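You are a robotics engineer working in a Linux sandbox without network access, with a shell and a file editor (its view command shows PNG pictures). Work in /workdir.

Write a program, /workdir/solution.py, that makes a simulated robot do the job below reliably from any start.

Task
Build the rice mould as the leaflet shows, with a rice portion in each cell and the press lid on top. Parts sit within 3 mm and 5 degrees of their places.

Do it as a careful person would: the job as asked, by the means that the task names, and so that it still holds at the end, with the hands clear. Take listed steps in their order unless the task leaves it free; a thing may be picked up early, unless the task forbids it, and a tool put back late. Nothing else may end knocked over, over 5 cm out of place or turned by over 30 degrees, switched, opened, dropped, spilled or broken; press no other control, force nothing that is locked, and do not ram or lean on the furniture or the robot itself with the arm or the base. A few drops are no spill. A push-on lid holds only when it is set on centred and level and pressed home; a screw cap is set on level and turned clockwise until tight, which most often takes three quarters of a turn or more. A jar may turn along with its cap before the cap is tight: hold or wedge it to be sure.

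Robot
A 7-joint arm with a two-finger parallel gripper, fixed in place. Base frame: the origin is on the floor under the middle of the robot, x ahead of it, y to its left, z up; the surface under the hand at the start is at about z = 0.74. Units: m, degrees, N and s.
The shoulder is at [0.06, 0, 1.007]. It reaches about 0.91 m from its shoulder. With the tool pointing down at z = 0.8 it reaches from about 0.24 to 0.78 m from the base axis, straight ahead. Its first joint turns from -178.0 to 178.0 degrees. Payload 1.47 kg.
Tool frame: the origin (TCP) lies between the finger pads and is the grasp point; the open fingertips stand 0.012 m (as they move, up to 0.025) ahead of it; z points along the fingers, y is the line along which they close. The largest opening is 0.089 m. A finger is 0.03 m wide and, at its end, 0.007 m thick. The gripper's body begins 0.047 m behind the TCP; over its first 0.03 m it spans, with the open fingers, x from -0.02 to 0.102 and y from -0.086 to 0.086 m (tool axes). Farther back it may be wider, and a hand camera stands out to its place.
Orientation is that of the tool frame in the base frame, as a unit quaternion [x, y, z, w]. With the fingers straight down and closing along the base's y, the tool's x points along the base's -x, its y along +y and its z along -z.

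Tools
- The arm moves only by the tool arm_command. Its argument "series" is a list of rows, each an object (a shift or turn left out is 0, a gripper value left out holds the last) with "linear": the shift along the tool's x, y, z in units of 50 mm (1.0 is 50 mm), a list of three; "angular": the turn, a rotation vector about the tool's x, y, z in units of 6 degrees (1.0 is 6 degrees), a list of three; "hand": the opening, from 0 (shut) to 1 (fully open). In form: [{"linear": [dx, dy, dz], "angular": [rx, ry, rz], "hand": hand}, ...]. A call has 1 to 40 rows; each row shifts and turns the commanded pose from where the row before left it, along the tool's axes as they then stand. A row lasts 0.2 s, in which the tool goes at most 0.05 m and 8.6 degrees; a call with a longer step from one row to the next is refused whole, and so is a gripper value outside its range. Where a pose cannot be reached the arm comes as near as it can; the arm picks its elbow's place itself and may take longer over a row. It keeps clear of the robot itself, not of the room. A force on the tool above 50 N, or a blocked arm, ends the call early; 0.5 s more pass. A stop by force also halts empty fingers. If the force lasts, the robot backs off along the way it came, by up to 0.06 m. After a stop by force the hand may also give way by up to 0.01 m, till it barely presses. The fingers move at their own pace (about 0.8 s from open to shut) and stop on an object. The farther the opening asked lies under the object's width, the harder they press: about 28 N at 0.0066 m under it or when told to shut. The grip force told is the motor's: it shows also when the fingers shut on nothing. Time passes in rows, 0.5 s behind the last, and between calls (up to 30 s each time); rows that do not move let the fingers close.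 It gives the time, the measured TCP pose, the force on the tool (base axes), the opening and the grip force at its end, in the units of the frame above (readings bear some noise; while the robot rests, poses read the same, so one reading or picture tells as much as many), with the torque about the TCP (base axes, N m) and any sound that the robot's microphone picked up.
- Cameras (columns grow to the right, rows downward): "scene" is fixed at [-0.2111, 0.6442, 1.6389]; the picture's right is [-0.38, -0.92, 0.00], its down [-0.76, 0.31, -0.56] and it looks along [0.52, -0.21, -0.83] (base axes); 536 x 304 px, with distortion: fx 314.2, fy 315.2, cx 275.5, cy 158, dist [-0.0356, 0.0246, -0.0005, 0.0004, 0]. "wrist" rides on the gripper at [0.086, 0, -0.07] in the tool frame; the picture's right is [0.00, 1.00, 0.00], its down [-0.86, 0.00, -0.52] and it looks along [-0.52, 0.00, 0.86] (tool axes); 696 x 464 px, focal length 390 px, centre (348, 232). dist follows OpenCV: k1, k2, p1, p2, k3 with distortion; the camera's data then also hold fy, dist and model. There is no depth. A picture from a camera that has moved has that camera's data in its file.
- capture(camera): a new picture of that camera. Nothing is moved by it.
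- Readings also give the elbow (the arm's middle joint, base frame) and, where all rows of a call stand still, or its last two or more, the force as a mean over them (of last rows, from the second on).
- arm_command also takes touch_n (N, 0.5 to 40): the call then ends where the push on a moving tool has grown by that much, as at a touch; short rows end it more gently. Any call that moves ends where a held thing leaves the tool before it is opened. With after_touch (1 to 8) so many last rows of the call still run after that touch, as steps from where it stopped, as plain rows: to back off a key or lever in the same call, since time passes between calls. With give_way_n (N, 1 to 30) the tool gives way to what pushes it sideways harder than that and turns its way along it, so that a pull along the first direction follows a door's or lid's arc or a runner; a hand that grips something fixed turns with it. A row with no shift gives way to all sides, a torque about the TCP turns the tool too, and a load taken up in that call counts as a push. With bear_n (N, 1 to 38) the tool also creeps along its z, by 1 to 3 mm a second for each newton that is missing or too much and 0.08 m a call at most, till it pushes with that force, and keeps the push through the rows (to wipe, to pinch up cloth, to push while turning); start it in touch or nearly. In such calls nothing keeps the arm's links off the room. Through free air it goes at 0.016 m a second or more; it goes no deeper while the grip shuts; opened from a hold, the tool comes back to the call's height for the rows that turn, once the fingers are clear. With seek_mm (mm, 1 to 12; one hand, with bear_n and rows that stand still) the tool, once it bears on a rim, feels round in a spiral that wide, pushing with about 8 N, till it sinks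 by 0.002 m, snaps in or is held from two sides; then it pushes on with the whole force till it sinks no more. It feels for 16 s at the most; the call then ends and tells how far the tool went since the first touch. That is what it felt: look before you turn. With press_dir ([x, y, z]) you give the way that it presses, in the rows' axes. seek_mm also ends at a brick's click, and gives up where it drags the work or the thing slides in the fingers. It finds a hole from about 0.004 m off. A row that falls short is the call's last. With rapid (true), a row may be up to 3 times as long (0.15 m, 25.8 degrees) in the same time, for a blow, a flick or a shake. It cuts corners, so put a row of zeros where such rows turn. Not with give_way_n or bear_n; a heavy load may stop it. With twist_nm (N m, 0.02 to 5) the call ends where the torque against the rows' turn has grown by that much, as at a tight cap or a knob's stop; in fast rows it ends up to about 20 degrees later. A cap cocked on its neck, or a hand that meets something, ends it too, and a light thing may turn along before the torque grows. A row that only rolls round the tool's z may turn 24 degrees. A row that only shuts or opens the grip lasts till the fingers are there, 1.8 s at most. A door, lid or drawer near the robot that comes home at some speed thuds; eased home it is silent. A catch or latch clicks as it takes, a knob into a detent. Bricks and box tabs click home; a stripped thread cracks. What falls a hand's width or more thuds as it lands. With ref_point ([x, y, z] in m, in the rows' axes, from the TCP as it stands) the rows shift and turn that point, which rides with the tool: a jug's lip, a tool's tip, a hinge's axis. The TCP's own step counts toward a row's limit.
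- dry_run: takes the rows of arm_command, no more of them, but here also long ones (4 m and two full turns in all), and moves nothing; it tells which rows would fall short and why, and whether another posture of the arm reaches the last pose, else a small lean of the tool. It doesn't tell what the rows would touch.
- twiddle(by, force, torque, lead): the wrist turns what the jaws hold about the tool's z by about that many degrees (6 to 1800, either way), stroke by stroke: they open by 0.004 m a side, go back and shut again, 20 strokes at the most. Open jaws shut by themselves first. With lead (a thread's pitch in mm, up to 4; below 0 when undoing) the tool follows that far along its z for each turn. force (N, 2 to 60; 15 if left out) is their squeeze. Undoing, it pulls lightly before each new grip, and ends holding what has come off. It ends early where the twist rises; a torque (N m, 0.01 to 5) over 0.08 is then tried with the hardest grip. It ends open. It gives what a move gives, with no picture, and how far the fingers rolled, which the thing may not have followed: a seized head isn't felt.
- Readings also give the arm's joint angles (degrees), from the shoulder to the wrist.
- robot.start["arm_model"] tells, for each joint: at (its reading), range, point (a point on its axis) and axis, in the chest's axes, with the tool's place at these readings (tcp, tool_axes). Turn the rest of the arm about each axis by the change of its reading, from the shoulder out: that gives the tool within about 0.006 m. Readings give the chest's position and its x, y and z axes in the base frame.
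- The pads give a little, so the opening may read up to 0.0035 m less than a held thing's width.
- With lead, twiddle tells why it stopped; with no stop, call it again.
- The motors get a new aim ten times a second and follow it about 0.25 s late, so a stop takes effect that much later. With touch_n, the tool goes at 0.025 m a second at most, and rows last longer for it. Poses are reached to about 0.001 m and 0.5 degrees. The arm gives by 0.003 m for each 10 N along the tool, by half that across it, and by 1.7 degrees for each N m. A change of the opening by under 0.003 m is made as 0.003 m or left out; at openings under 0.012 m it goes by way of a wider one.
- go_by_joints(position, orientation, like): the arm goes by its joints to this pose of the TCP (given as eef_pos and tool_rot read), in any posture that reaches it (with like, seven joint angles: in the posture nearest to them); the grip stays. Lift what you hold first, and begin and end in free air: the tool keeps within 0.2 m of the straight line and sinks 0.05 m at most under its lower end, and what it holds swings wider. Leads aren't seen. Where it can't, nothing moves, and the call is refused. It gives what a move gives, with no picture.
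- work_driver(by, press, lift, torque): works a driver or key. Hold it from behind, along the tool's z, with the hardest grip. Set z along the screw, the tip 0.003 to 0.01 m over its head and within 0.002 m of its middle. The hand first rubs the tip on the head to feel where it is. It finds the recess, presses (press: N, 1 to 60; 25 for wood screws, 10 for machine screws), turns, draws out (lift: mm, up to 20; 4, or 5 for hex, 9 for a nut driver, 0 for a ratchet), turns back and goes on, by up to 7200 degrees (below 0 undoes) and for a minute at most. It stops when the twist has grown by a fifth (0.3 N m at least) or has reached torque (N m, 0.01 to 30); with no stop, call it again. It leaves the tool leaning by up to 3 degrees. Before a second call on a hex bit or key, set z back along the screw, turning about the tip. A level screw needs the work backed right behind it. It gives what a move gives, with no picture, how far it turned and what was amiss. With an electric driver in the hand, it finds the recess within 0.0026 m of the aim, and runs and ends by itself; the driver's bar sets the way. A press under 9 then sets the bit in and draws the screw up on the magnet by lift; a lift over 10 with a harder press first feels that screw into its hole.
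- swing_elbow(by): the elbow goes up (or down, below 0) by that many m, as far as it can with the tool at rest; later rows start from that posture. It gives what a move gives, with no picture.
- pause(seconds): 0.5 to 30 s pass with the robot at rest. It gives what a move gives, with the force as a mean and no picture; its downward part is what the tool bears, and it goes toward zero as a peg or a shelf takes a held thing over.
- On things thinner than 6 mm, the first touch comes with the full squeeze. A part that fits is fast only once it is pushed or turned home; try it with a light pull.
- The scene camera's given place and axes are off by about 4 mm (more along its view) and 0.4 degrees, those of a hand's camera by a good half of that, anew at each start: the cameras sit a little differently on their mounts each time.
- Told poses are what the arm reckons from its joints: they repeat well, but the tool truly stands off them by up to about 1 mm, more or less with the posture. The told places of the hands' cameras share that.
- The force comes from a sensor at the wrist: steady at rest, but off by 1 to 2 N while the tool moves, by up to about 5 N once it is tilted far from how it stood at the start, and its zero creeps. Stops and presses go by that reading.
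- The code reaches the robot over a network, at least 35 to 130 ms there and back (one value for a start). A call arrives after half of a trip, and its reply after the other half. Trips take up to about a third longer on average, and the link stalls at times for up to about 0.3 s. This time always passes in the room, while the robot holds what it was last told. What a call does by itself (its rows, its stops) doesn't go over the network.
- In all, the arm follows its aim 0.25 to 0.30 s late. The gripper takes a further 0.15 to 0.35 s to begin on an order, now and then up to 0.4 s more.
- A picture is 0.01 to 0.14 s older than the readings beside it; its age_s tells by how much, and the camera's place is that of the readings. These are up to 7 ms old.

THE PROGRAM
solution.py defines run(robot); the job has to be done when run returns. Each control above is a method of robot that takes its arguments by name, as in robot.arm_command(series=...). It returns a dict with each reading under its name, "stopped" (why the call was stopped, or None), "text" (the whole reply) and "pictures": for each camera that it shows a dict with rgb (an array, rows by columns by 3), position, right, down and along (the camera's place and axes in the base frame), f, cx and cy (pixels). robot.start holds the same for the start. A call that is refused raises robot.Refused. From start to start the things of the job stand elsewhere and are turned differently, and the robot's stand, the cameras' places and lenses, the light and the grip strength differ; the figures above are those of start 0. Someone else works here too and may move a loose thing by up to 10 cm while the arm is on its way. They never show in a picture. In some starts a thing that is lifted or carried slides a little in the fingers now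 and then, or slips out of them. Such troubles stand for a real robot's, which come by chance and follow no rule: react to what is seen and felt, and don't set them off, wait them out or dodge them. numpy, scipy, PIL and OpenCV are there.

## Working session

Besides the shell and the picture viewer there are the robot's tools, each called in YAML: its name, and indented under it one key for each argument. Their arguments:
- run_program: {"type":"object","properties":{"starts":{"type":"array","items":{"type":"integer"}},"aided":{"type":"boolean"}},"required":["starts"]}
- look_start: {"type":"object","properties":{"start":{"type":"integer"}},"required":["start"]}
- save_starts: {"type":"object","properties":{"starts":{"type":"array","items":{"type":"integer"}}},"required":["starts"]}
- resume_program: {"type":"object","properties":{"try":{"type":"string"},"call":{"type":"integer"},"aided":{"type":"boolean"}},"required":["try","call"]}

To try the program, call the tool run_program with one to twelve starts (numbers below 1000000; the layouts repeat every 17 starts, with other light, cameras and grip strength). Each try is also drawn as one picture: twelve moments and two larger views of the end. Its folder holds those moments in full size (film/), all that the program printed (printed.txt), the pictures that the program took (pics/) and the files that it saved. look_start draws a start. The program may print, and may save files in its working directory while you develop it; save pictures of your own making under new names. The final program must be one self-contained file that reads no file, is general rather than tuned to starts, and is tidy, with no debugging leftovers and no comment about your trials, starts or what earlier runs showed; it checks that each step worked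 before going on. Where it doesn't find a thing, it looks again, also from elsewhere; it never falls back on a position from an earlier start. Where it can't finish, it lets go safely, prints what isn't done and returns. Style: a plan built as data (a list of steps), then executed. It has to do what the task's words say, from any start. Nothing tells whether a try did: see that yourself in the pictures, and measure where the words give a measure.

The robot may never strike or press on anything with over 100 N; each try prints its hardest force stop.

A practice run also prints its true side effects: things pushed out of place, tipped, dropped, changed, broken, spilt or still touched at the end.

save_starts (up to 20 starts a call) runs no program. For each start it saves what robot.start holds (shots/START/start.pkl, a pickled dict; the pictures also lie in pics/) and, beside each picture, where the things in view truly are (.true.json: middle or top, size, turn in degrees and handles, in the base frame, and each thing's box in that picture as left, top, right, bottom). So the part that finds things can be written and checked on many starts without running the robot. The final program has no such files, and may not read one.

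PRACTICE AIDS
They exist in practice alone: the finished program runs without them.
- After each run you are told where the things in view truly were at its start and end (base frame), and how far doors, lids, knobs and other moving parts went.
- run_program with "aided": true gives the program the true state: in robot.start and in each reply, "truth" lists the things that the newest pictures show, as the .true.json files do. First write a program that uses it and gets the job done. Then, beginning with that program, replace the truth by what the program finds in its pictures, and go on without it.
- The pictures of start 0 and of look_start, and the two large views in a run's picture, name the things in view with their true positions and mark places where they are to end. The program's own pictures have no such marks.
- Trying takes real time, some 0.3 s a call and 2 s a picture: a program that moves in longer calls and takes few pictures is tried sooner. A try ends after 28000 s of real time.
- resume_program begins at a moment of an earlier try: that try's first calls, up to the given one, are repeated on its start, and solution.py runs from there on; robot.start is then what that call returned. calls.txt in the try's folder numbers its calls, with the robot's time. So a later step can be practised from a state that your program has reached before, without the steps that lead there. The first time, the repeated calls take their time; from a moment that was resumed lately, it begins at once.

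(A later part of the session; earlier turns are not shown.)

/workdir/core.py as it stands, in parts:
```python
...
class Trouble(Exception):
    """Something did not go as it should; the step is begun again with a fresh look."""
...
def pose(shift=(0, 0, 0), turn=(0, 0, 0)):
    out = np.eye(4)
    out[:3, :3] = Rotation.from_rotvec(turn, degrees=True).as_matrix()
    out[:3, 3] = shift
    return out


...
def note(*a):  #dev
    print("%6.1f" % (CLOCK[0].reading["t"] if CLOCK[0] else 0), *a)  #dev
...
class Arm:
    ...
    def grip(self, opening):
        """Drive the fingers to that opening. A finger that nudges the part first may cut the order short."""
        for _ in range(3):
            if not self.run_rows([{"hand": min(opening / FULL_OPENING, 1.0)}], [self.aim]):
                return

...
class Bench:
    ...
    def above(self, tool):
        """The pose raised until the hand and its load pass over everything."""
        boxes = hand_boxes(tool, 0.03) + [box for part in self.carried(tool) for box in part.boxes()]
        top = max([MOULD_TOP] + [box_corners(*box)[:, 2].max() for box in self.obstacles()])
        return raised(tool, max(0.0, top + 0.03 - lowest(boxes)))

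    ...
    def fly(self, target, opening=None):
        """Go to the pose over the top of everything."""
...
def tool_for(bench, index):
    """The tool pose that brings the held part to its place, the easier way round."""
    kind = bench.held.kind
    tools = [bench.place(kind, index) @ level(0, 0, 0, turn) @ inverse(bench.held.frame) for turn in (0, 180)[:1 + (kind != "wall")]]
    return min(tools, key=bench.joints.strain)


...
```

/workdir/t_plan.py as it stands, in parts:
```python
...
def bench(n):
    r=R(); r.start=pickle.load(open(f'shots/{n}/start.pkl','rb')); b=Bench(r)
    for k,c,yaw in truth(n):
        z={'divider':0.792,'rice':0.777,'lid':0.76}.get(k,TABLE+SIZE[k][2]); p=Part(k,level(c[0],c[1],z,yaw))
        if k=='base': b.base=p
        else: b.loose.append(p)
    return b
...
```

View /workdir/v/a.png

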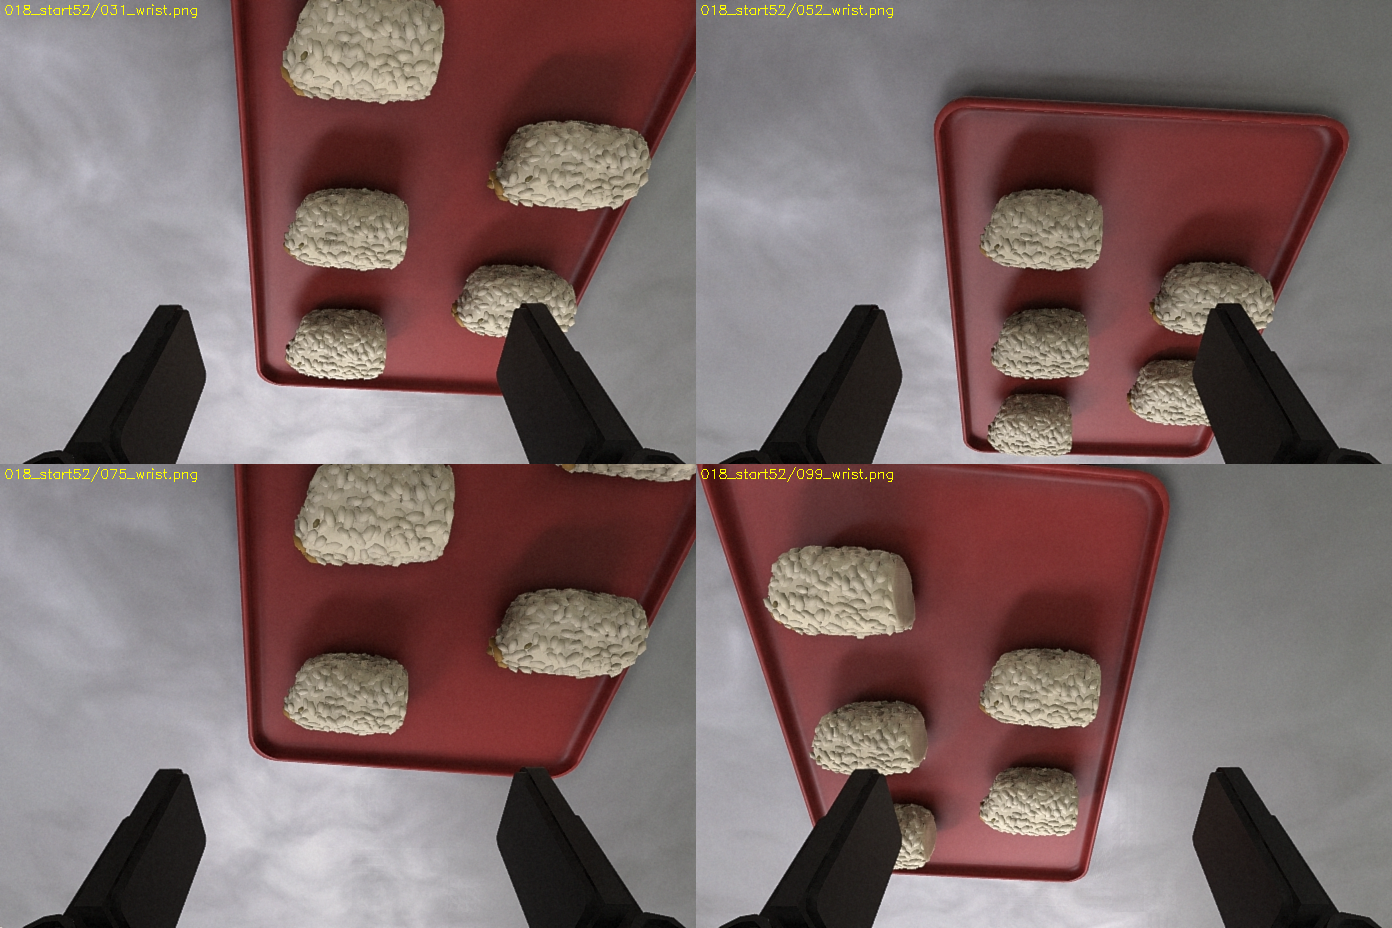

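```bash
cd /workdir && cat > x_drop.py <<'E'

DROPS = {"divider": [0, 1, 0, 0, 1, 0, 0, 0]}
_put = put
def put(bench):
    kind = bench.held.kind
    rng = np.random.default_rng(int(abs(bench.arm.correction[0, 3]) * 1e7) + len(DROPS.get(kind, ())))
    if DROPS.get(kind) and DROPS[kind].pop(0):
        there, here = bench.above(tool_for(bench, bench.grasp.place)), bench.above(bench.arm.goal)
        t = rng.uniform(0.05, 0.8)
        tool = pose((there - here)[:3, 3] * t) @ here @ pose(turn=(rng.uniform(-6, 6), 0, rng.uniform(-25, 25)))
        bench.fly(tool)
        bench.arm.grip(0.04 + bench.grasp.grip.width)
        note("DROPPED", kind, round(t, 2))
        raise Trouble("dropped")
    _put(bench)
PLAN = PLAN[:10]
E
cat core.py x_drop.py > solution.py
```

```text
(no output)
```

run_program:
  starts: [51,53,54,57]
  aided: true

```text
start 51: the program ran to its end; ended at 1235 s after 784 calls; force stops 0; side effects: none; picture: runs/019_start51/film.png
truly, at the start (base frame, m): mould base middle [0.353, 0.315, 0.753], turned -56.0 degrees; slotted wall middle [0.33, 0.713, 0.765], turned -55.0 degrees; slotted wall middle [0.261, 0.631, 0.765], turned 149.0 degrees; divider middle [0.121, 0.64, 0.772], turned -46.0 degrees; divider middle [0.146, 0.614, 0.772], turned -46.0 degrees; divider middle [0.171, 0.588, 0.772], turned -46.0 degrees; divider middle [0.196, 0.562, 0.772], turned -46.0 degrees; divider middle [0.221, 0.536, 0.772], turned -46.0 degrees; divider middle [0.246, 0.51, 0.772], turned -46.0 degrees; rice portion middle [0.645, 0.139, 0.76], turned -18.0 degrees; rice portion middle [0.711, 0.117, 0.76], turned -18.0 degrees; rice portion middle [0.778, 0.096, 0.76], turned -18.0 degrees; rice portion middle [0.703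, 0.206, 0.76], turned -18.0 degrees; rice portion middle [0.77, 0.185, 0.76], turned -18.0 degrees; press lid middle [0.536, 0.483, 0.764], turned 118.0 degrees; red tray middle [0.724, 0.156, 0.745], turned -18.0 degrees
truly, at the end (base frame, m): mould base middle [0.353, 0.315, 0.753], turned -56.0 degrees; slotted wall middle [0.382, 0.334, 0.781], turned -56.0 degrees; slotted wall middle [0.324, 0.295, 0.781], turned 124.0 degrees; divider middle [0.34, 0.333, 0.786], turned -56.0 degrees; divider middle [0.315, 0.384, 0.768], turned 60.0 degrees; divider middle [0.366, 0.295, 0.786], turned -56.0 degrees; divider middle [0.29, 0.41, 0.786], turned -56.0 degrees; divider middle [0.228, 0.438, 0.742], turned -56.0 degrees; divider middle [0.417, 0.219, 0.786], turned -56.0 degrees; rice portion middle [0.645, 0.139, 0.76], turned -18.0 degrees; rice portion middle [0.711, 0.117, 0.76], turned -18.0 degrees; rice portion middle [0.778, 0.096, 0.76], turned -18.0 degrees; rice portion middle [0.703, 0.206, 0.76], turned -18.0 degrees; rice portion middle [0.77, 0.185, 0.76], turned -18.0 degrees; press lid middle [0.536, 0.483, 0.764], turned 118.0 degrees

start 53: the program ran to its end; ended at 1138 s after 847 calls; force stops 0; side effects: none; picture: runs/019_start53/film.png
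truly, at the start (base frame, m): mould base middle [0.534, -0.006, 0.753], turned -73.0 degrees; slotted wall middle [0.775, 0.32, 0.765], turned -91.0 degrees; slotted wall middle [0.66, 0.345, 0.765], turned 85.0 degrees; divider middle [0.561, 0.385, 0.772], turned -101.0 degrees; divider middle [0.554, 0.35, 0.772], turned -101.0 degrees; divider middle [0.547, 0.315, 0.772], turned -101.0 degrees; divider middle [0.54, 0.279, 0.772], turned -101.0 degrees; divider middle [0.533, 0.244, 0.772], turned -101.0 degrees; divider middle [0.526, 0.209, 0.772], turned -101.0 degrees; rice portion middle [0.538, -0.263, 0.76], turned -114.0 degrees; rice portion middle [0.51, -0.327, 0.76], turned -114.0 degrees; rice portion middle [0.481, -0.391, 0.76], turned -114.0 degrees; rice portion middle [0.599, -0.328, 0.76], turned -114.0 degrees; rice portion middle [0.57, -0.392, 0.76], turned -114.0 degrees; press lid middle [0.75, 0.013, 0.764], turned -103.0 degrees; divider rack middle [0.543, 0.297, 0.751], turned -101.0 degrees
truly, at the end (base frame, m): mould base middle [0.534, -0.006, 0.753], turned -73.0 degrees; slotted wall middle [0.5, -0.015, 0.781], turned 107.0 degrees; slotted wall middle [0.567, 0.005, 0.781], turned -73.0 degrees; divider middle [0.526, 0.017, 0.786], turned -73.0 degrees; divider middle [0.552, 0.187, 0.764], turned 113.0 degrees; divider middle [0.54, -0.027, 0.786], turned -73.0 degrees; divider middle [0.5, 0.104, 0.786], turned -73.0 degrees; divider middle [0.49, 0.161, 0.742], turned -76.0 degrees; divider middle [0.567, -0.115, 0.786], turned -73.0 degrees; rice portion middle [0.538, -0.263, 0.76], turned -114.0 degrees; rice portion middle [0.51, -0.327, 0.76], turned -114.0 degrees; rice portion middle [0.481, -0.391, 0.76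], turned -114.0 degrees; rice portion middle [0.599, -0.328, 0.76], turned -114.0 degrees; rice portion middle [0.57, -0.392, 0.76], turned -114.0 degrees; press lid middle [0.75, 0.013, 0.764], turned -103.0 degrees; red tray middle [0.547, -0.344, 0.745], turned -114.0 degrees

start 54: the program ran to its end; ended at 1017 s after 737 calls; force stops 0; side effects: none; picture: runs/019_start54/film.png
truly, at the start (base frame, m): mould base middle [0.493, -0.064, 0.753], turned 10.0 degrees; slotted wall middle [0.716, 0.339, 0.765], turned -90.0 degrees; slotted wall middle [0.615, 0.339, 0.765], turned 74.0 degrees; divider middle [0.457, 0.39, 0.772], turned -77.0 degrees; divider middle [0.466, 0.355, 0.772], turned -77.0 degrees; divider middle [0.474, 0.32, 0.772], turned -77.0 degrees; divider middle [0.482, 0.285, 0.772], turned -77.0 degrees; divider middle [0.491, 0.25, 0.772], turned -77.0 degrees; divider middle [0.499, 0.215, 0.772], turned -77.0 degrees; rice portion middle [0.537, -0.236, 0.76], turned -91.0 degrees; rice portion middle [0.536, -0.306, 0.76], turned -91.0 degrees; rice portion middle [0.535, -0.376, 0.76], turned -91.0 degrees; rice portion middle [0.618, -0.272, 0.76], turned -91.0 degrees; rice portion middle [0.617, -0.342, 0.76], turned -91.0 degrees; press lid middle [0.585, 0.105, 0.764], turned -10.0 degrees; divider rack middle [0.478, 0.302, 0.751], turned -77.0 degrees
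truly, at the end (base frame, m): mould base middle [0.493, -0.064, 0.753], turned 10.0 degrees; slotted wall middle [0.5, -0.098, 0.781], turned -170.0 degrees; slotted wall middle [0.487, -0.03, 0.781], turned 10.0 degrees; divider middle [0.516, -0.06, 0.786], turned -170.0 degrees; divider middle [0.426, -0.075, 0.786], turned -170.0 degrees; divider middle [0.47, -0.067, 0.786], turned -170.0 degrees; divider middle [0.607, -0.045, 0.786], turned -170.0 degrees; divider middle [0.596, 0.049, 0.757], turned -100.0 degrees; rice portion middle [0.537, -0.236, 0.76], turned -91.0 degrees; rice portion middle [0.536, -0.306, 0.76], turned -91.0 degrees; rice portion middle [0.535, -0.376, 0.76], turned -91.0 degrees; rice portion middle [0.618, -0.272, 0.76], turned -91.0 degrees; rice portion middle [0.617, -0.342, 0.76], turned -91.0 degrees; press lid middle [0.585, 0.105, 0.764], turned -10.0 degrees; red tray middle [0.577, -0.307, 0.745], turned -91.0 degrees

start 57: the program ran to its end; ended at 1317 s after 930 calls; force stops 0; side effects: none; picture: runs/019_start57/film.png
truly, at the start (base frame, m): mould base middle [0.534, 0.026, 0.753], turned -22.0 degrees; slotted wall middle [0.853, 0.356, 0.765], turned -112.0 degrees; slotted wall middle [0.735, 0.375, 0.765], turned 89.0 degrees; divider middle [0.602, 0.425, 0.772], turned -127.0 degrees; divider middle [0.58, 0.396, 0.772], turned -127.0 degrees; divider middle [0.559, 0.367, 0.772], turned -127.0 degrees; divider middle [0.538, 0.338, 0.772], turned -127.0 degrees; divider middle [0.516, 0.309, 0.772], turned -127.0 degrees; divider middle [0.495, 0.28, 0.772], turned -127.0 degrees; rice portion middle [0.667, -0.174, 0.76], turned -110.0 degrees; rice portion middle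 [0.642, -0.24, 0.76], turned -110.0 degrees; rice portion middle [0.618, -0.305, 0.76], turned -110.0 degrees; rice portion middle [0.731, -0.235, 0.76], turned -110.0 degrees; rice portion middle [0.707, -0.301, 0.76], turned -110.0 degrees; press lid middle [0.785, 0.081, 0.764], turned -82.0 degrees
truly, at the end (base frame, m): mould base middle [0.534, 0.026, 0.753], turned -22.0 degrees; slotted wall middle [0.521, -0.006, 0.781], turned 158.0 degrees; slotted wall middle [0.548, 0.059, 0.781], turned -22.0 degrees; divider middle [0.514, 0.034, 0.786], turned -23.0 degrees; divider middle [0.529, 0.136, 0.742], turned 74.0 degrees; divider middle [0.556, 0.017, 0.786], turned -23.0 degrees; divider middle [0.429, 0.069, 0.786], turned -22.0 degrees; divider middle [0.414, 0.231, 0.742], turned 180.0 degrees; divider middle [0.641, -0.017, 0.786], turned -23.0 degrees; rice portion middle [0.667, -0.174, 0.76], turned -110.0 degrees; rice portion middle [0.642, -0.24, 0.76], turned -110.0 degrees; rice portion middle [0.618, -0.305, 0.76], turned -110.0 degrees; rice portion middle [0.731, -0.235, 0.76], turned -110.0 degrees; rice portion middle [0.707, -0.301, 0.76], turned -110.0 degrees; press lid middle [0.785, 0.081, 0.764], turned -82.0 degrees
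```

```bash
cd /workdir && for d in runs/019*; do echo "--- $d"; grep -E "DROPPED|TROUBLE|LOST|STOPPED|Not done|stray|ledge|in rack|Error|flat|==" $d/printed.txt | cut -c1-150 | head -40; done
```

```text
--- runs/019_start51
   0.0 == find the base
  23.2 == find the parts
  39.5 == wall 1
  69.0 == wall 2
 102.6 == divider 1
 132.4 == divider 6
 147.5 DROPPED divider 0.27
 147.5 TROUBLE dropped
 147.5 LOST divider [239.12 502.50 876.22 | -2.25 5.78 -157.39]
 164.9   in rack 4 of 5
 180.4   stray 0.94 0.32 [219.54 443.48 773.47 | -39.87 -53.56 -39.52] lean 65
 270.5 == divider 3
 300.0 == divider 4
 320.3 DROPPED divider 0.76
 320.3 TROUBLE dropped
 320.3 LOST divider [293.81 400.87 875.91 | 1.46 -3.08 -159.57]
 337.7   in rack 1 of 3
 337.7   stray 1.00 0.03 [320.57 383.23 773.37 | 101.93 8.40 146.38] lean 70
 354.3   stray 1.00 0.25 [318.51 385.54 768.21 | -17.63 54.97 30.57] lean 57
 370.5   stray 0.94 0.42 [223.51 443.60 771.30 | -66.80 39.07 111.73] lean 64
 402.8 == divider 2
 430.1   in rack 0 of 2
 430.1   stray 0.93 0.31 [225.41 445.66 771.51 | -68.53 37.96 108.87] lean 65
 446.7   stray 1.00 0.24 [319.04 384.81 767.83 | -70.86 -21.34 -131.04] lean 57
 463.0   stray 0.94 0.40 [221.14 442.34 772.51 | -33.10 -57.95 -47.06] lean 65
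 525.6 TROUBLE the divider is not where it was
 541.5   in rack 0 of 2
 556.9   stray 0.93 0.41 [224.63 445.31 772.01 | -69.01 39.06 109.86] lean 66
 586.0   in rack 0 of 2
 586.0   stray 0.94 0.30 [224.40 445.12 771.76 | -68.99 38.21 108.73] lean 66
 602.3   stray 1.00 0.25 [319.12 384.90 767.71 | -70.57 -20.58 -131.08] lean 56
 618.1   stray 0.94 0.27 [222.08 443.01 771.40 | -67.90 41.58 112.43] lean 65
 681.7 TROUBLE the divider is not where it was
 697.6   in rack 0 of 2
 713.0   stray 0.94 0.41 [224.27 444.98 772.08 | -69.13 39.12 110.20] lean 66
 740.7   in rack 0 of 2
 740.7   stray 0.93 0.30 [224.43 445.35 771.83 | -33.13 -59.36 -48.30] lean 66
 756.9   stray 1.00 0.25 [318.95 384.57 767.80 | -16.26 55.26 31.20] lean 57
 773.1   stray 0.94 0.42 [224.18 444.53 771.94 | -32.39 -58.30 -48.13] lean 64
 773.1 TROUBLE the divider is not where it was
--- runs/019_start53
   0.0 == find the base
  21.9 == find the parts
  37.6 == wall 1
  67.0 == wall 2
 100.1 == divider 1
 128.6 == divider 6
 143.0 DROPPED divider 0.26
 143.0 TROUBLE dropped
 143.0 LOST divider [523.95 208.40 876.38 | -0.48 -2.55 155.72]
 159.6   in rack 4 of 5
 174.2   stray 0.91 0.23 [484.44 166.15 771.64 | -37.90 -58.53 -68.93] lean 65
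 256.9 == divider 3
 285.5 == divider 4
 303.6 DROPPED divider 0.68
 303.6 TROUBLE dropped
 303.6 LOST divider [535.25 123.76 876.18 | 0.90 8.26 179.46]
 319.7   in rack 1 of 3
 393.9   stray 0.97 0.11 [515.73 159.98 767.89 | 0.82 105.87 -125.04] lean 80
 431.3 == divider 2
 446.1   in rack 0 of 2
 525.4   stray 0.97 0.12 [515.82 160.07 767.37 | 1.49 106.90 -124.73] lean 80
 533.6 TROUBLE no divider can be found and taken
 547.9   in rack 0 of 2
 627.5   stray 0.97 0.10 [516.02 159.85 767.41 | 80.89 -0.80 16.79] lean 81
 635.6 TROUBLE no divider can be found and taken
 651.4   in rack 0 of 2
 678.7   stray 1.00 0.14 [521.86 164.67 766.05 | 77.90 12.95 12.59] lean 79
 731.6   stray 1.00 0.22 [553.13 180.42 768.38 | 67.93 -18.29 153.07] lean 49
 739.8 TROUBLE no divider can be found and taken
 754.2   in rack 0 of 2
 830.3   stray 0.97 0.10 [515.83 160.01 768.58 | -0.60 105.05 -124.23] lean 79
 838.4 TROUBLE no divider can be found and taken
 852.7   in rack 0 of 2
 930.7   stray 0.97 0.11 [515.60 160.56 767.97 | -0.44 106.43 -123.64] lean 80
 939.6 TROUBLE no divider can be found and taken
 955.3   in rack 0 of 2
1028.8   stray 0.97 0.11 [515.67 160.11 768.13 | 80.39 -0.49 17.37] lean 80
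1037.6 TROUBLE no divider can be found and taken
1051.8   in rack 0 of 2
1128.8   stray 0.97 0.10 [515.65 160.05 768.07 | 1.08 106.49 -124.24] lean 80
--- runs/019_start54
   0.0 == find the base
  22.4 == find the parts
  39.4 == wall 1
  70.1 == wall 2
  99.3 == divider 1
 128.3 == divider 6
 147.5 DROPPED divider 0.64
 147.5 TROUBLE dropped
 147.5 LOST divider [562.99 61.96 876.60 | -1.02 7.66 169.27]
 164.2   in rack 4 of 5
 164.2   stray 0.99 0.28 [595.73 45.39 771.90 | 6.46 57.10 -36.69] lean 56
 180.0   stray 0.98 0.18 [600.06 51.44 772.31 | 6.92 63.18 -15.30] lean 63
 265.9 == divider 3
 293.4 == divider 4
 307.6 DROPPED divider 0.07
 307.6 TROUBLE dropped
 307.6 LOST divider [467.65 322.94 876.51 | 0.17 -2.21 -168.96]
 324.6   in rack 1 of 3
 324.6   stray 0.98 0.97 [481.25 324.01 781.93 | -11.64 120.86 -121.98] lean 89
 353.7 == divider 2
 381.8 == divider 5
 398.6   in rack 0 of 1
 415.9   stray 0.98 0.13 [600.39 52.28 770.97 | 91.01 -6.97 143.50] lean 65
 475.4 TROUBLE no divider can be found and taken
 489.9   in rack 0 of 1
 507.7   stray 0.98 0.19 [599.63 51.21 771.31 | 88.52 -8.78 142.34] lean 64
 565.0 TROUBLE no divider can be found and taken
 580.4   in rack 0 of 1
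 598.5   stray 0.98 0.17 [599.27 50.20 771.56 | 6.50 63.04 -15.66] lean 63
 653.7 TROUBLE no divider can be found and taken
 668.3   in rack 0 of 1
 686.0   stray 0.97 0.13 [599.39 52.16 771.06 | 5.15 64.94 -11.26] lean 65
 743.9 TROUBLE no divider can be found and taken
 758.5   in rack 0 of 1
 776.5   stray 0.98 0.17 [599.62 50.84 771.90 | 7.43 62.18 -14.86] lean 62
 832.5 TROUBLE no divider can be found and taken
 848.9   in rack 0 of 1
 866.3   stray 0.98 0.17 [599.40 50.24 771.25 | 7.03 62.85 -15.56] lean 63
 925.3 TROUBLE no divider can be found and taken
 940.4   in rack 0 of 1
--- runs/019_start57
   0.0 == find the base
  22.0 == find the parts
  54.7 == wall 1
  88.4 == wall 2
 123.2 == divider 1
 152.2 == divider 6
 168.1 DROPPED divider 0.42
 168.1 TROUBLE dropped
 168.1 LOST divider [477.91 207.57 875.65 | -2.14 -6.00 128.77]
 185.3   in rack 4 of 5
 199.9   stray 0.94 0.26 [416.01 233.36 770.85 | -63.47 -32.87 -111.33] lean 59
 269.3 TROUBLE the divider is not in the fingers
 269.3 LOST divider [535.94 336.60 821.65 | 0.00 0.15 142.55]
 287.6   in rack 4 of 5
 302.2   stray 0.93 0.25 [415.79 234.34 771.85 | -65.47 -33.08 -109.97] lean 61
 391.7 == divider 3
 422.0 == divider 4
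 440.9 DROPPED divider 0.66
 440.9 TROUBLE dropped
 440.9 LOST divider [535.18 158.59 875.86 | -0.66 -3.14 163.53]
 458.2   in rack 1 of 3
 458.2   stray 0.93 0.29 [532.15 144.18 773.57 | -43.87 59.25 64.41] lean 69
 473.8   stray 0.94 0.27 [412.36 235.75 770.70 | -28.75 53.59 49.46] lean 59
 489.1   stray 0.94 0.29 [529.92 142.35 772.12 | -41.23 55.09 65.70] lean 65
 576.6 == divider 2
 592.2   in rack 0 of 2
 606.7   stray 0.93 0.26 [416.36 234.16 771.42 | -65.39 -33.10 -110.57] lean 61
 627.4   stray 0.94 0.29 [530.51 141.72 771.69 | -41.40 54.19 65.34] lean 64
 682.0 TROUBLE no divider can be found and taken
 696.5   in rack 0 of 2
 711.5   stray 0.93 0.25 [416.30 234.10 772.12 | -65.35 -33.38 -110.55] lean 61
 731.8   stray 0.94 0.29 [530.14 141.90 771.60 | -58.12 -44.60 -93.55] lean 64
 785.6 TROUBLE no divider can be found and taken
 800.8   in rack 0 of 2
 816.2   stray 0.94 0.25 [416.10 234.18 771.29 | -29.31 56.05 50.21] lean 61
 838.2   stray 0.94 0.29 [530.81 141.83 771.46 | -41.74 54.24 65.24] lean 64
 892.8 TROUBLE no divider can be found and taken
 908.8   in rack 0 of 2
 923.3   stray 0.93 0.26 [416.19 234.05 770.39 | -64.89 -32.32 -110.12] lean 60
 945.5   stray 0.94 0.30 [530.00 142.18 771.65 | -58.50 -43.31 -93.11] lean 64
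```

```bash
cd /workdir; wc -l src/*.py; cat mk.sh; cat src/10_head.py src/20_shapes.py
```

```text
  108 src/10_head.py
  149 src/20_shapes.py
  305 src/30_view.py
  213 src/40_find.py
  205 src/50_arm.py
  236 src/60_bench.py
  232 src/70_take.py
  285 src/80_steps.py
 1733 total
cat src/[0-9]*.py > core.py
"""Build the rice mould: two walls, six dividers, five rice portions and the press lid.

Every part is found and measured with the wrist camera by fitting its known edges to the picture.
The plan is a list of steps; each step looks, acts and checks its result, and is tried again if it failed.
"""
import collections
import copy
import itertools

import cv2
import numpy as np
from scipy.ndimage import gaussian_filter1d, maximum_filter1d
from scipy.optimize import least_squares
from scipy.spatial.transform import Rotation

# Lengths are in metres and angles in degrees. A part's frame lies in the middle of its top face,
# with x along its length and z up; a wall's slots open towards its -y.
TABLE = 0.74
BASE_TOP = TABLE + 0.026
MOULD_TOP = BASE_TOP + 0.040
GROOVE_Y, GROOVE_LENGTH, GROOVE_WIDTH, GROOVE_DEPTH = 0.035, 0.2622, 0.0138, 0.010
SLOT_X = 0.046 * (np.arange(6) - 2.5)
SLOT_WIDTH, SLOT_DEPTH = 0.0054, 0.005
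CELL_X = 0.046 * (np.arange(5) - 2.0)
RACK_X = 0.036 * (np.arange(6) - 2.5)
SIZE = {
    "base": (0.296, 0.112, 0.026),
    "wall": (0.260, 0.012, 0.050),
    "divider": (0.066, 0.004, 0.040),
    "rack": (0.220, 0.080, 0.022),
    "rice": (0.051, 0.033, 0.033),
    "lid": (0.260, 0.082, 0.014),
    "flat wall": (0.260, 0.050, 0.012),
    "flat divider": (0.066, 0.040, 0.004),
}
COUNT = {"base": 1, "wall": 2, "divider": 6, "rack": 1, "rice": 5, "lid": 1}
HANDLE = (0.100, 0.022, 0.028)
LID_PADS = 0.006
FULL_OPENING = 0.0888
X, Y, Z = np.eye(3)


class Trouble(Exception):
    """Something did not go as it should; the step is begun again with a fresh look."""


# ---------------------------------------------------------------- poses (4 x 4 matrices)

def pose(shift=(0, 0, 0), turn=(0, 0, 0)):
    out = np.eye(4)
    out[:3, :3] = Rotation.from_rotvec(turn, degrees=True).as_matrix()
    out[:3, 3] = shift
    return out


def level(x, y, z, yaw):
    return pose((x, y, z), (0, 0, yaw))


def inverse(frame):
    return np.linalg.inv(frame)


def apply(frame, points):
    return np.asarray(points) @ frame[:3, :3].T + frame[:3, 3]


def turn_of(frame):
    return Rotation.from_matrix(frame[:3, :3]).as_rotvec(degrees=True)


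def yaw_of(frame):
    return np.degrees(np.arctan2(frame[1, 0], frame[0, 0]))


def lean_of(frame):
    """How far the frame's z stands off the plumb line, pointing up or down."""
    return np.degrees(np.arccos(min(abs(frame[2, 2]), 1.0)))


def wrap(angle, period=360.0):
    return (angle + period / 2) % period - period / 2


def raised(frame, height):
    return pose((0, 0, height)) @ frame


def gap(a, b):
    """Level distance between the origins of two frames."""
    return float(np.linalg.norm(a[:2, 3] - b[:2, 3]))


HALF_TURN = pose(turn=(0, 0, 180))
DOWN = pose(turn=(180, 0, 0))
MOUNT = pose((0.0856, 0, -0.0703), (0, -31.14, 0)) @ pose(turn=(0, 0, 90))


# Rings of places from which the table is searched: camera radius, height, lean of the hand, turns from straight ahead.
SURVEY = [(0.52, 1.30, 29, (0, 30, -30)), (0.70, 1.15, 35, (18, -18, 0, 42, -42)), (0.42, 1.15, 28, (22, -22, 60, -60))]
# Close looks at one thing from three sides: turn of the hand, distance of the camera, lean of the hand.
ROUND_THE_BASE = ((110, 0.205, 5), (-110, 0.205, 5), (0, 0.29, 15))
ROUND_A_STRAY = ((110, 0.23, 0), (-110, 0.23, 0), (0, 0.27, 25))
CLOCK = [None]  #dev
def note(*a):  #dev
    print("%6.1f" % (CLOCK[0].reading["t"] if CLOCK[0] else 0), *a)  #dev
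def show(f):  #dev
    return "[%.2f %.2f %.2f | %.2f %.2f %.2f]" % (*(f[:3, 3] * 1000), *turn_of(f))  #dev

# ---------------------------------------------------------------- shapes of the parts

# What an edge parts: wood or green from the table, a lit top from a hollow, a white or a brown top from anything.
WOOD, GREEN, LIT, WHITE, BROWN = range(5)
EDGE_POINT = np.dtype([("at", float, 3), ("along", float, 3), ("face", float, 3), ("side", float, 3),
                       ("look", int), ("outline", bool), ("round", float), ("weight", float)])


def edge(start, end, face, side, look, outline=False, rounding=0.0, step=0.004, weight=1.0):
    """Points on the edge between two faces. An outline edge counts only where it bounds the silhouette."""
    start, end = np.array(start, float), np.array(end, float)
    length = np.linalg.norm(end - start)
    count = max(2, int(length / step))
    margin = min(0.002 / length, 0.35)
    points = np.zeros(count, EDGE_POINT)
    points["at"] = start + np.linspace(margin, 1 - margin, count)[:, None] * (end - start)
    points["along"], points["face"], points["side"] = (end - start) / length, face, side
    points["look"], points["outline"], points["round"], points["weight"] = look, outline, rounding, weight
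    return points


def rim(corners, look, **options):
    """The edges of a top face, which lies to the left of the way from corner to corner."""
    corners = np.array([(x, y, 0.0) for x, y in corners])
    out = []
    for start, end in zip(corners, np.roll(corners, -1, axis=0)):
        side = np.cross(end - start, Z)
        short = np.linalg.norm(side) < 0.02
        out.append(edge(start, end, Z, side / np.linalg.norm(side), look, weight=2.0 if short else 1.0, **options))
    return out


def rectangle(length, width, x=0.0, y=0.0):
    return [(x + a * length / 2, y + b * width / 2) for a, b in ((-1, -1), (1, -1), (1, 1), (-1, 1))]


def box_outline(size, look, rounding, step):
    half, middle = np.array(size) / 2 - rounding, -Z * size[2] / 2
    out = []
    for along, first, second in ((X, Y, Z), (Y, Z, X), (Z, X, Y)):
        for face in (first, -first):
            for side in (second, -second):
                at = middle + half * (face + side)
                out.append(edge(at - half * along, at + half * along, face, side, look, True, rounding, step))
    return out


def wall_corners():
    length, width, _ = np.array(SIZE["wall"]) / 2
    corners = [(-length, -width)]
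    for x in SLOT_X:
        left, right, bottom = x - SLOT_WIDTH / 2, x + SLOT_WIDTH / 2, SLOT_DEPTH - width
        corners += [(left, -width), (left, bottom), (right, bottom), (right, -width)]
    return corners + [(length, -width), (length, width), (-length, width)]


def make_edges():
    grooves = [rim(rectangle(GROOVE_LENGTH, GROOVE_WIDTH, y=y)[::-1], LIT) for y in (-GROOVE_Y, GROOVE_Y)]
    edges = {
        "base": rim(rectangle(*SIZE["base"][:2]), WOOD, outline=True) + grooves[0] + grooves[1],
        "wall": rim(wall_corners(), WHITE),
        "divider": box_outline(SIZE["divider"], GREEN, 0.0007, 0.002),
        "rack": box_outline(SIZE["rack"], WOOD, 0.0005, 0.004),
        "lid": box_outline(SIZE["lid"], BROWN, 0.001, 0.004),
        "flat wall": rim(rectangle(*SIZE["flat wall"][:2]), WHITE),
        "flat divider": box_outline(SIZE["flat divider"], GREEN, 0.0007, 0.002),
    }
    return {kind: np.concatenate(parts) for kind, parts in edges.items()}


EDGES = make_edges()
OUTLINES = {kind: np.concatenate(rim(rectangle(*SIZE[kind][:2]), WOOD)) for kind in ("wall", "flat wall", "rack", "lid")}
OUTLINES["base"] = EDGES["base"]


class Part:
    """A part at a pose. A wall or divider that has fallen over is of a flat kind, with a broad face as its top."""

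    def __init__(self, kind, frame):
        self.kind, self.frame = kind, frame
        self.name = kind.split()[-1]
        self.flat = self.name != kind

    def uprights(self):
        """The part itself, or a flat part read with either long edge as its top."""
        if not self.flat:
            return [self]
        _, height, thickness = SIZE[self.kind]
        edge_up = pose((0, height / 2, -thickness / 2), (-90, 0, 0))
        return [Part(self.name, self.frame @ turn @ edge_up) for turn in (np.eye(4), HALF_TURN)]

    def covers(self, point, margin=0.0):
        return bool(np.all(np.abs(apply(inverse(self.frame), point)[:2]) < np.array(SIZE[self.kind][:2]) / 2 + margin))

    def boxes(self):
        """The solids of the part as (frame of the middle, half size)."""
        size = np.array(SIZE[self.kind])
        out = [(self.frame @ pose(-Z * size[2] / 2), size / 2)]
        if self.kind == "lid":
            out.append((self.frame @ pose(Z * HANDLE[2] / 2), np.array(HANDLE) / 2))
            out.append((self.frame @ pose(-Z * (size[2] + LID_PADS / 2)), np.array([0.11, 0.027, LID_PADS / 2])))
        return out


def box_corners(frame, half):
    return apply(frame, np.array([(a, b, c) for a in (-1, 1) for b in (-1, 1) for c in (-1, 1)]) * half)


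def fingertip(opening):
    """How far the fingertips stand ahead of the TCP: the fingers swing back as they open."""
    return float(np.interp(opening, [0, 0.013, 0.033, 0.053, 0.07, 0.089], [0.0242, 0.0251, 0.0247, 0.022, 0.0183, 0.0122]))


def finger_boxes(tool, opening):
    """Tips, pads and links of the two fingers."""
    tip = fingertip(opening)
    out = []
    for sign in (-1, 1):
        for width, thickness, low, high in ((0.030, 0.007, 0, 0.018), (0.032, 0.014, 0.018, 0.045), (0.036, 0.027, 0.043, 0.065)):
            middle = (0, sign * (opening + thickness) / 2, tip - (low + high) / 2)
            out.append((tool @ pose(middle), np.array([width, thickness, high - low]) / 2))
    return out


def hand_boxes(tool, opening):
    """The fingers, their links and the camera."""
    return finger_boxes(tool, opening) + [(tool @ pose((0, 0, -0.087)), np.array([0.022, 0.05 + 0.4 * opening, 0.04])),
                                          (tool @ pose((0.06, 0, -0.077)), np.array([0.044, 0.045, 0.03]))]


def clearance(first, second):
    """The gap between two boxes along the axis that parts them best; below zero where they overlap."""
    (frame_a, half_a), (frame_b, half_b) = first, second
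    a, b = frame_a[:3, :3].T, frame_b[:3, :3].T
    axes = np.vstack([a, b, np.cross(a[:, None], b[None]).reshape(9, 3)])
    lengths = np.linalg.norm(axes, axis=1)
    axes = axes[lengths > 0.05] / lengths[lengths > 0.05, None]
    return float((np.abs(axes @ (frame_a - frame_b)[:3, 3]) - np.abs(axes @ a.T) @ half_a - np.abs(axes @ b.T) @ half_b).max())


def clear_of(boxes, obstacles, margin):
    """Whether all boxes keep that far from all obstacles."""
    return all(np.linalg.norm((a[0] - b[0])[:3, 3]) > np.linalg.norm(a[1]) + np.linalg.norm(b[1]) + margin
               or clearance(a, b) > margin for a in boxes for b in obstacles)


def lowest(boxes):
    return min(box_corners(*box)[:, 2].min() for box in boxes)
```

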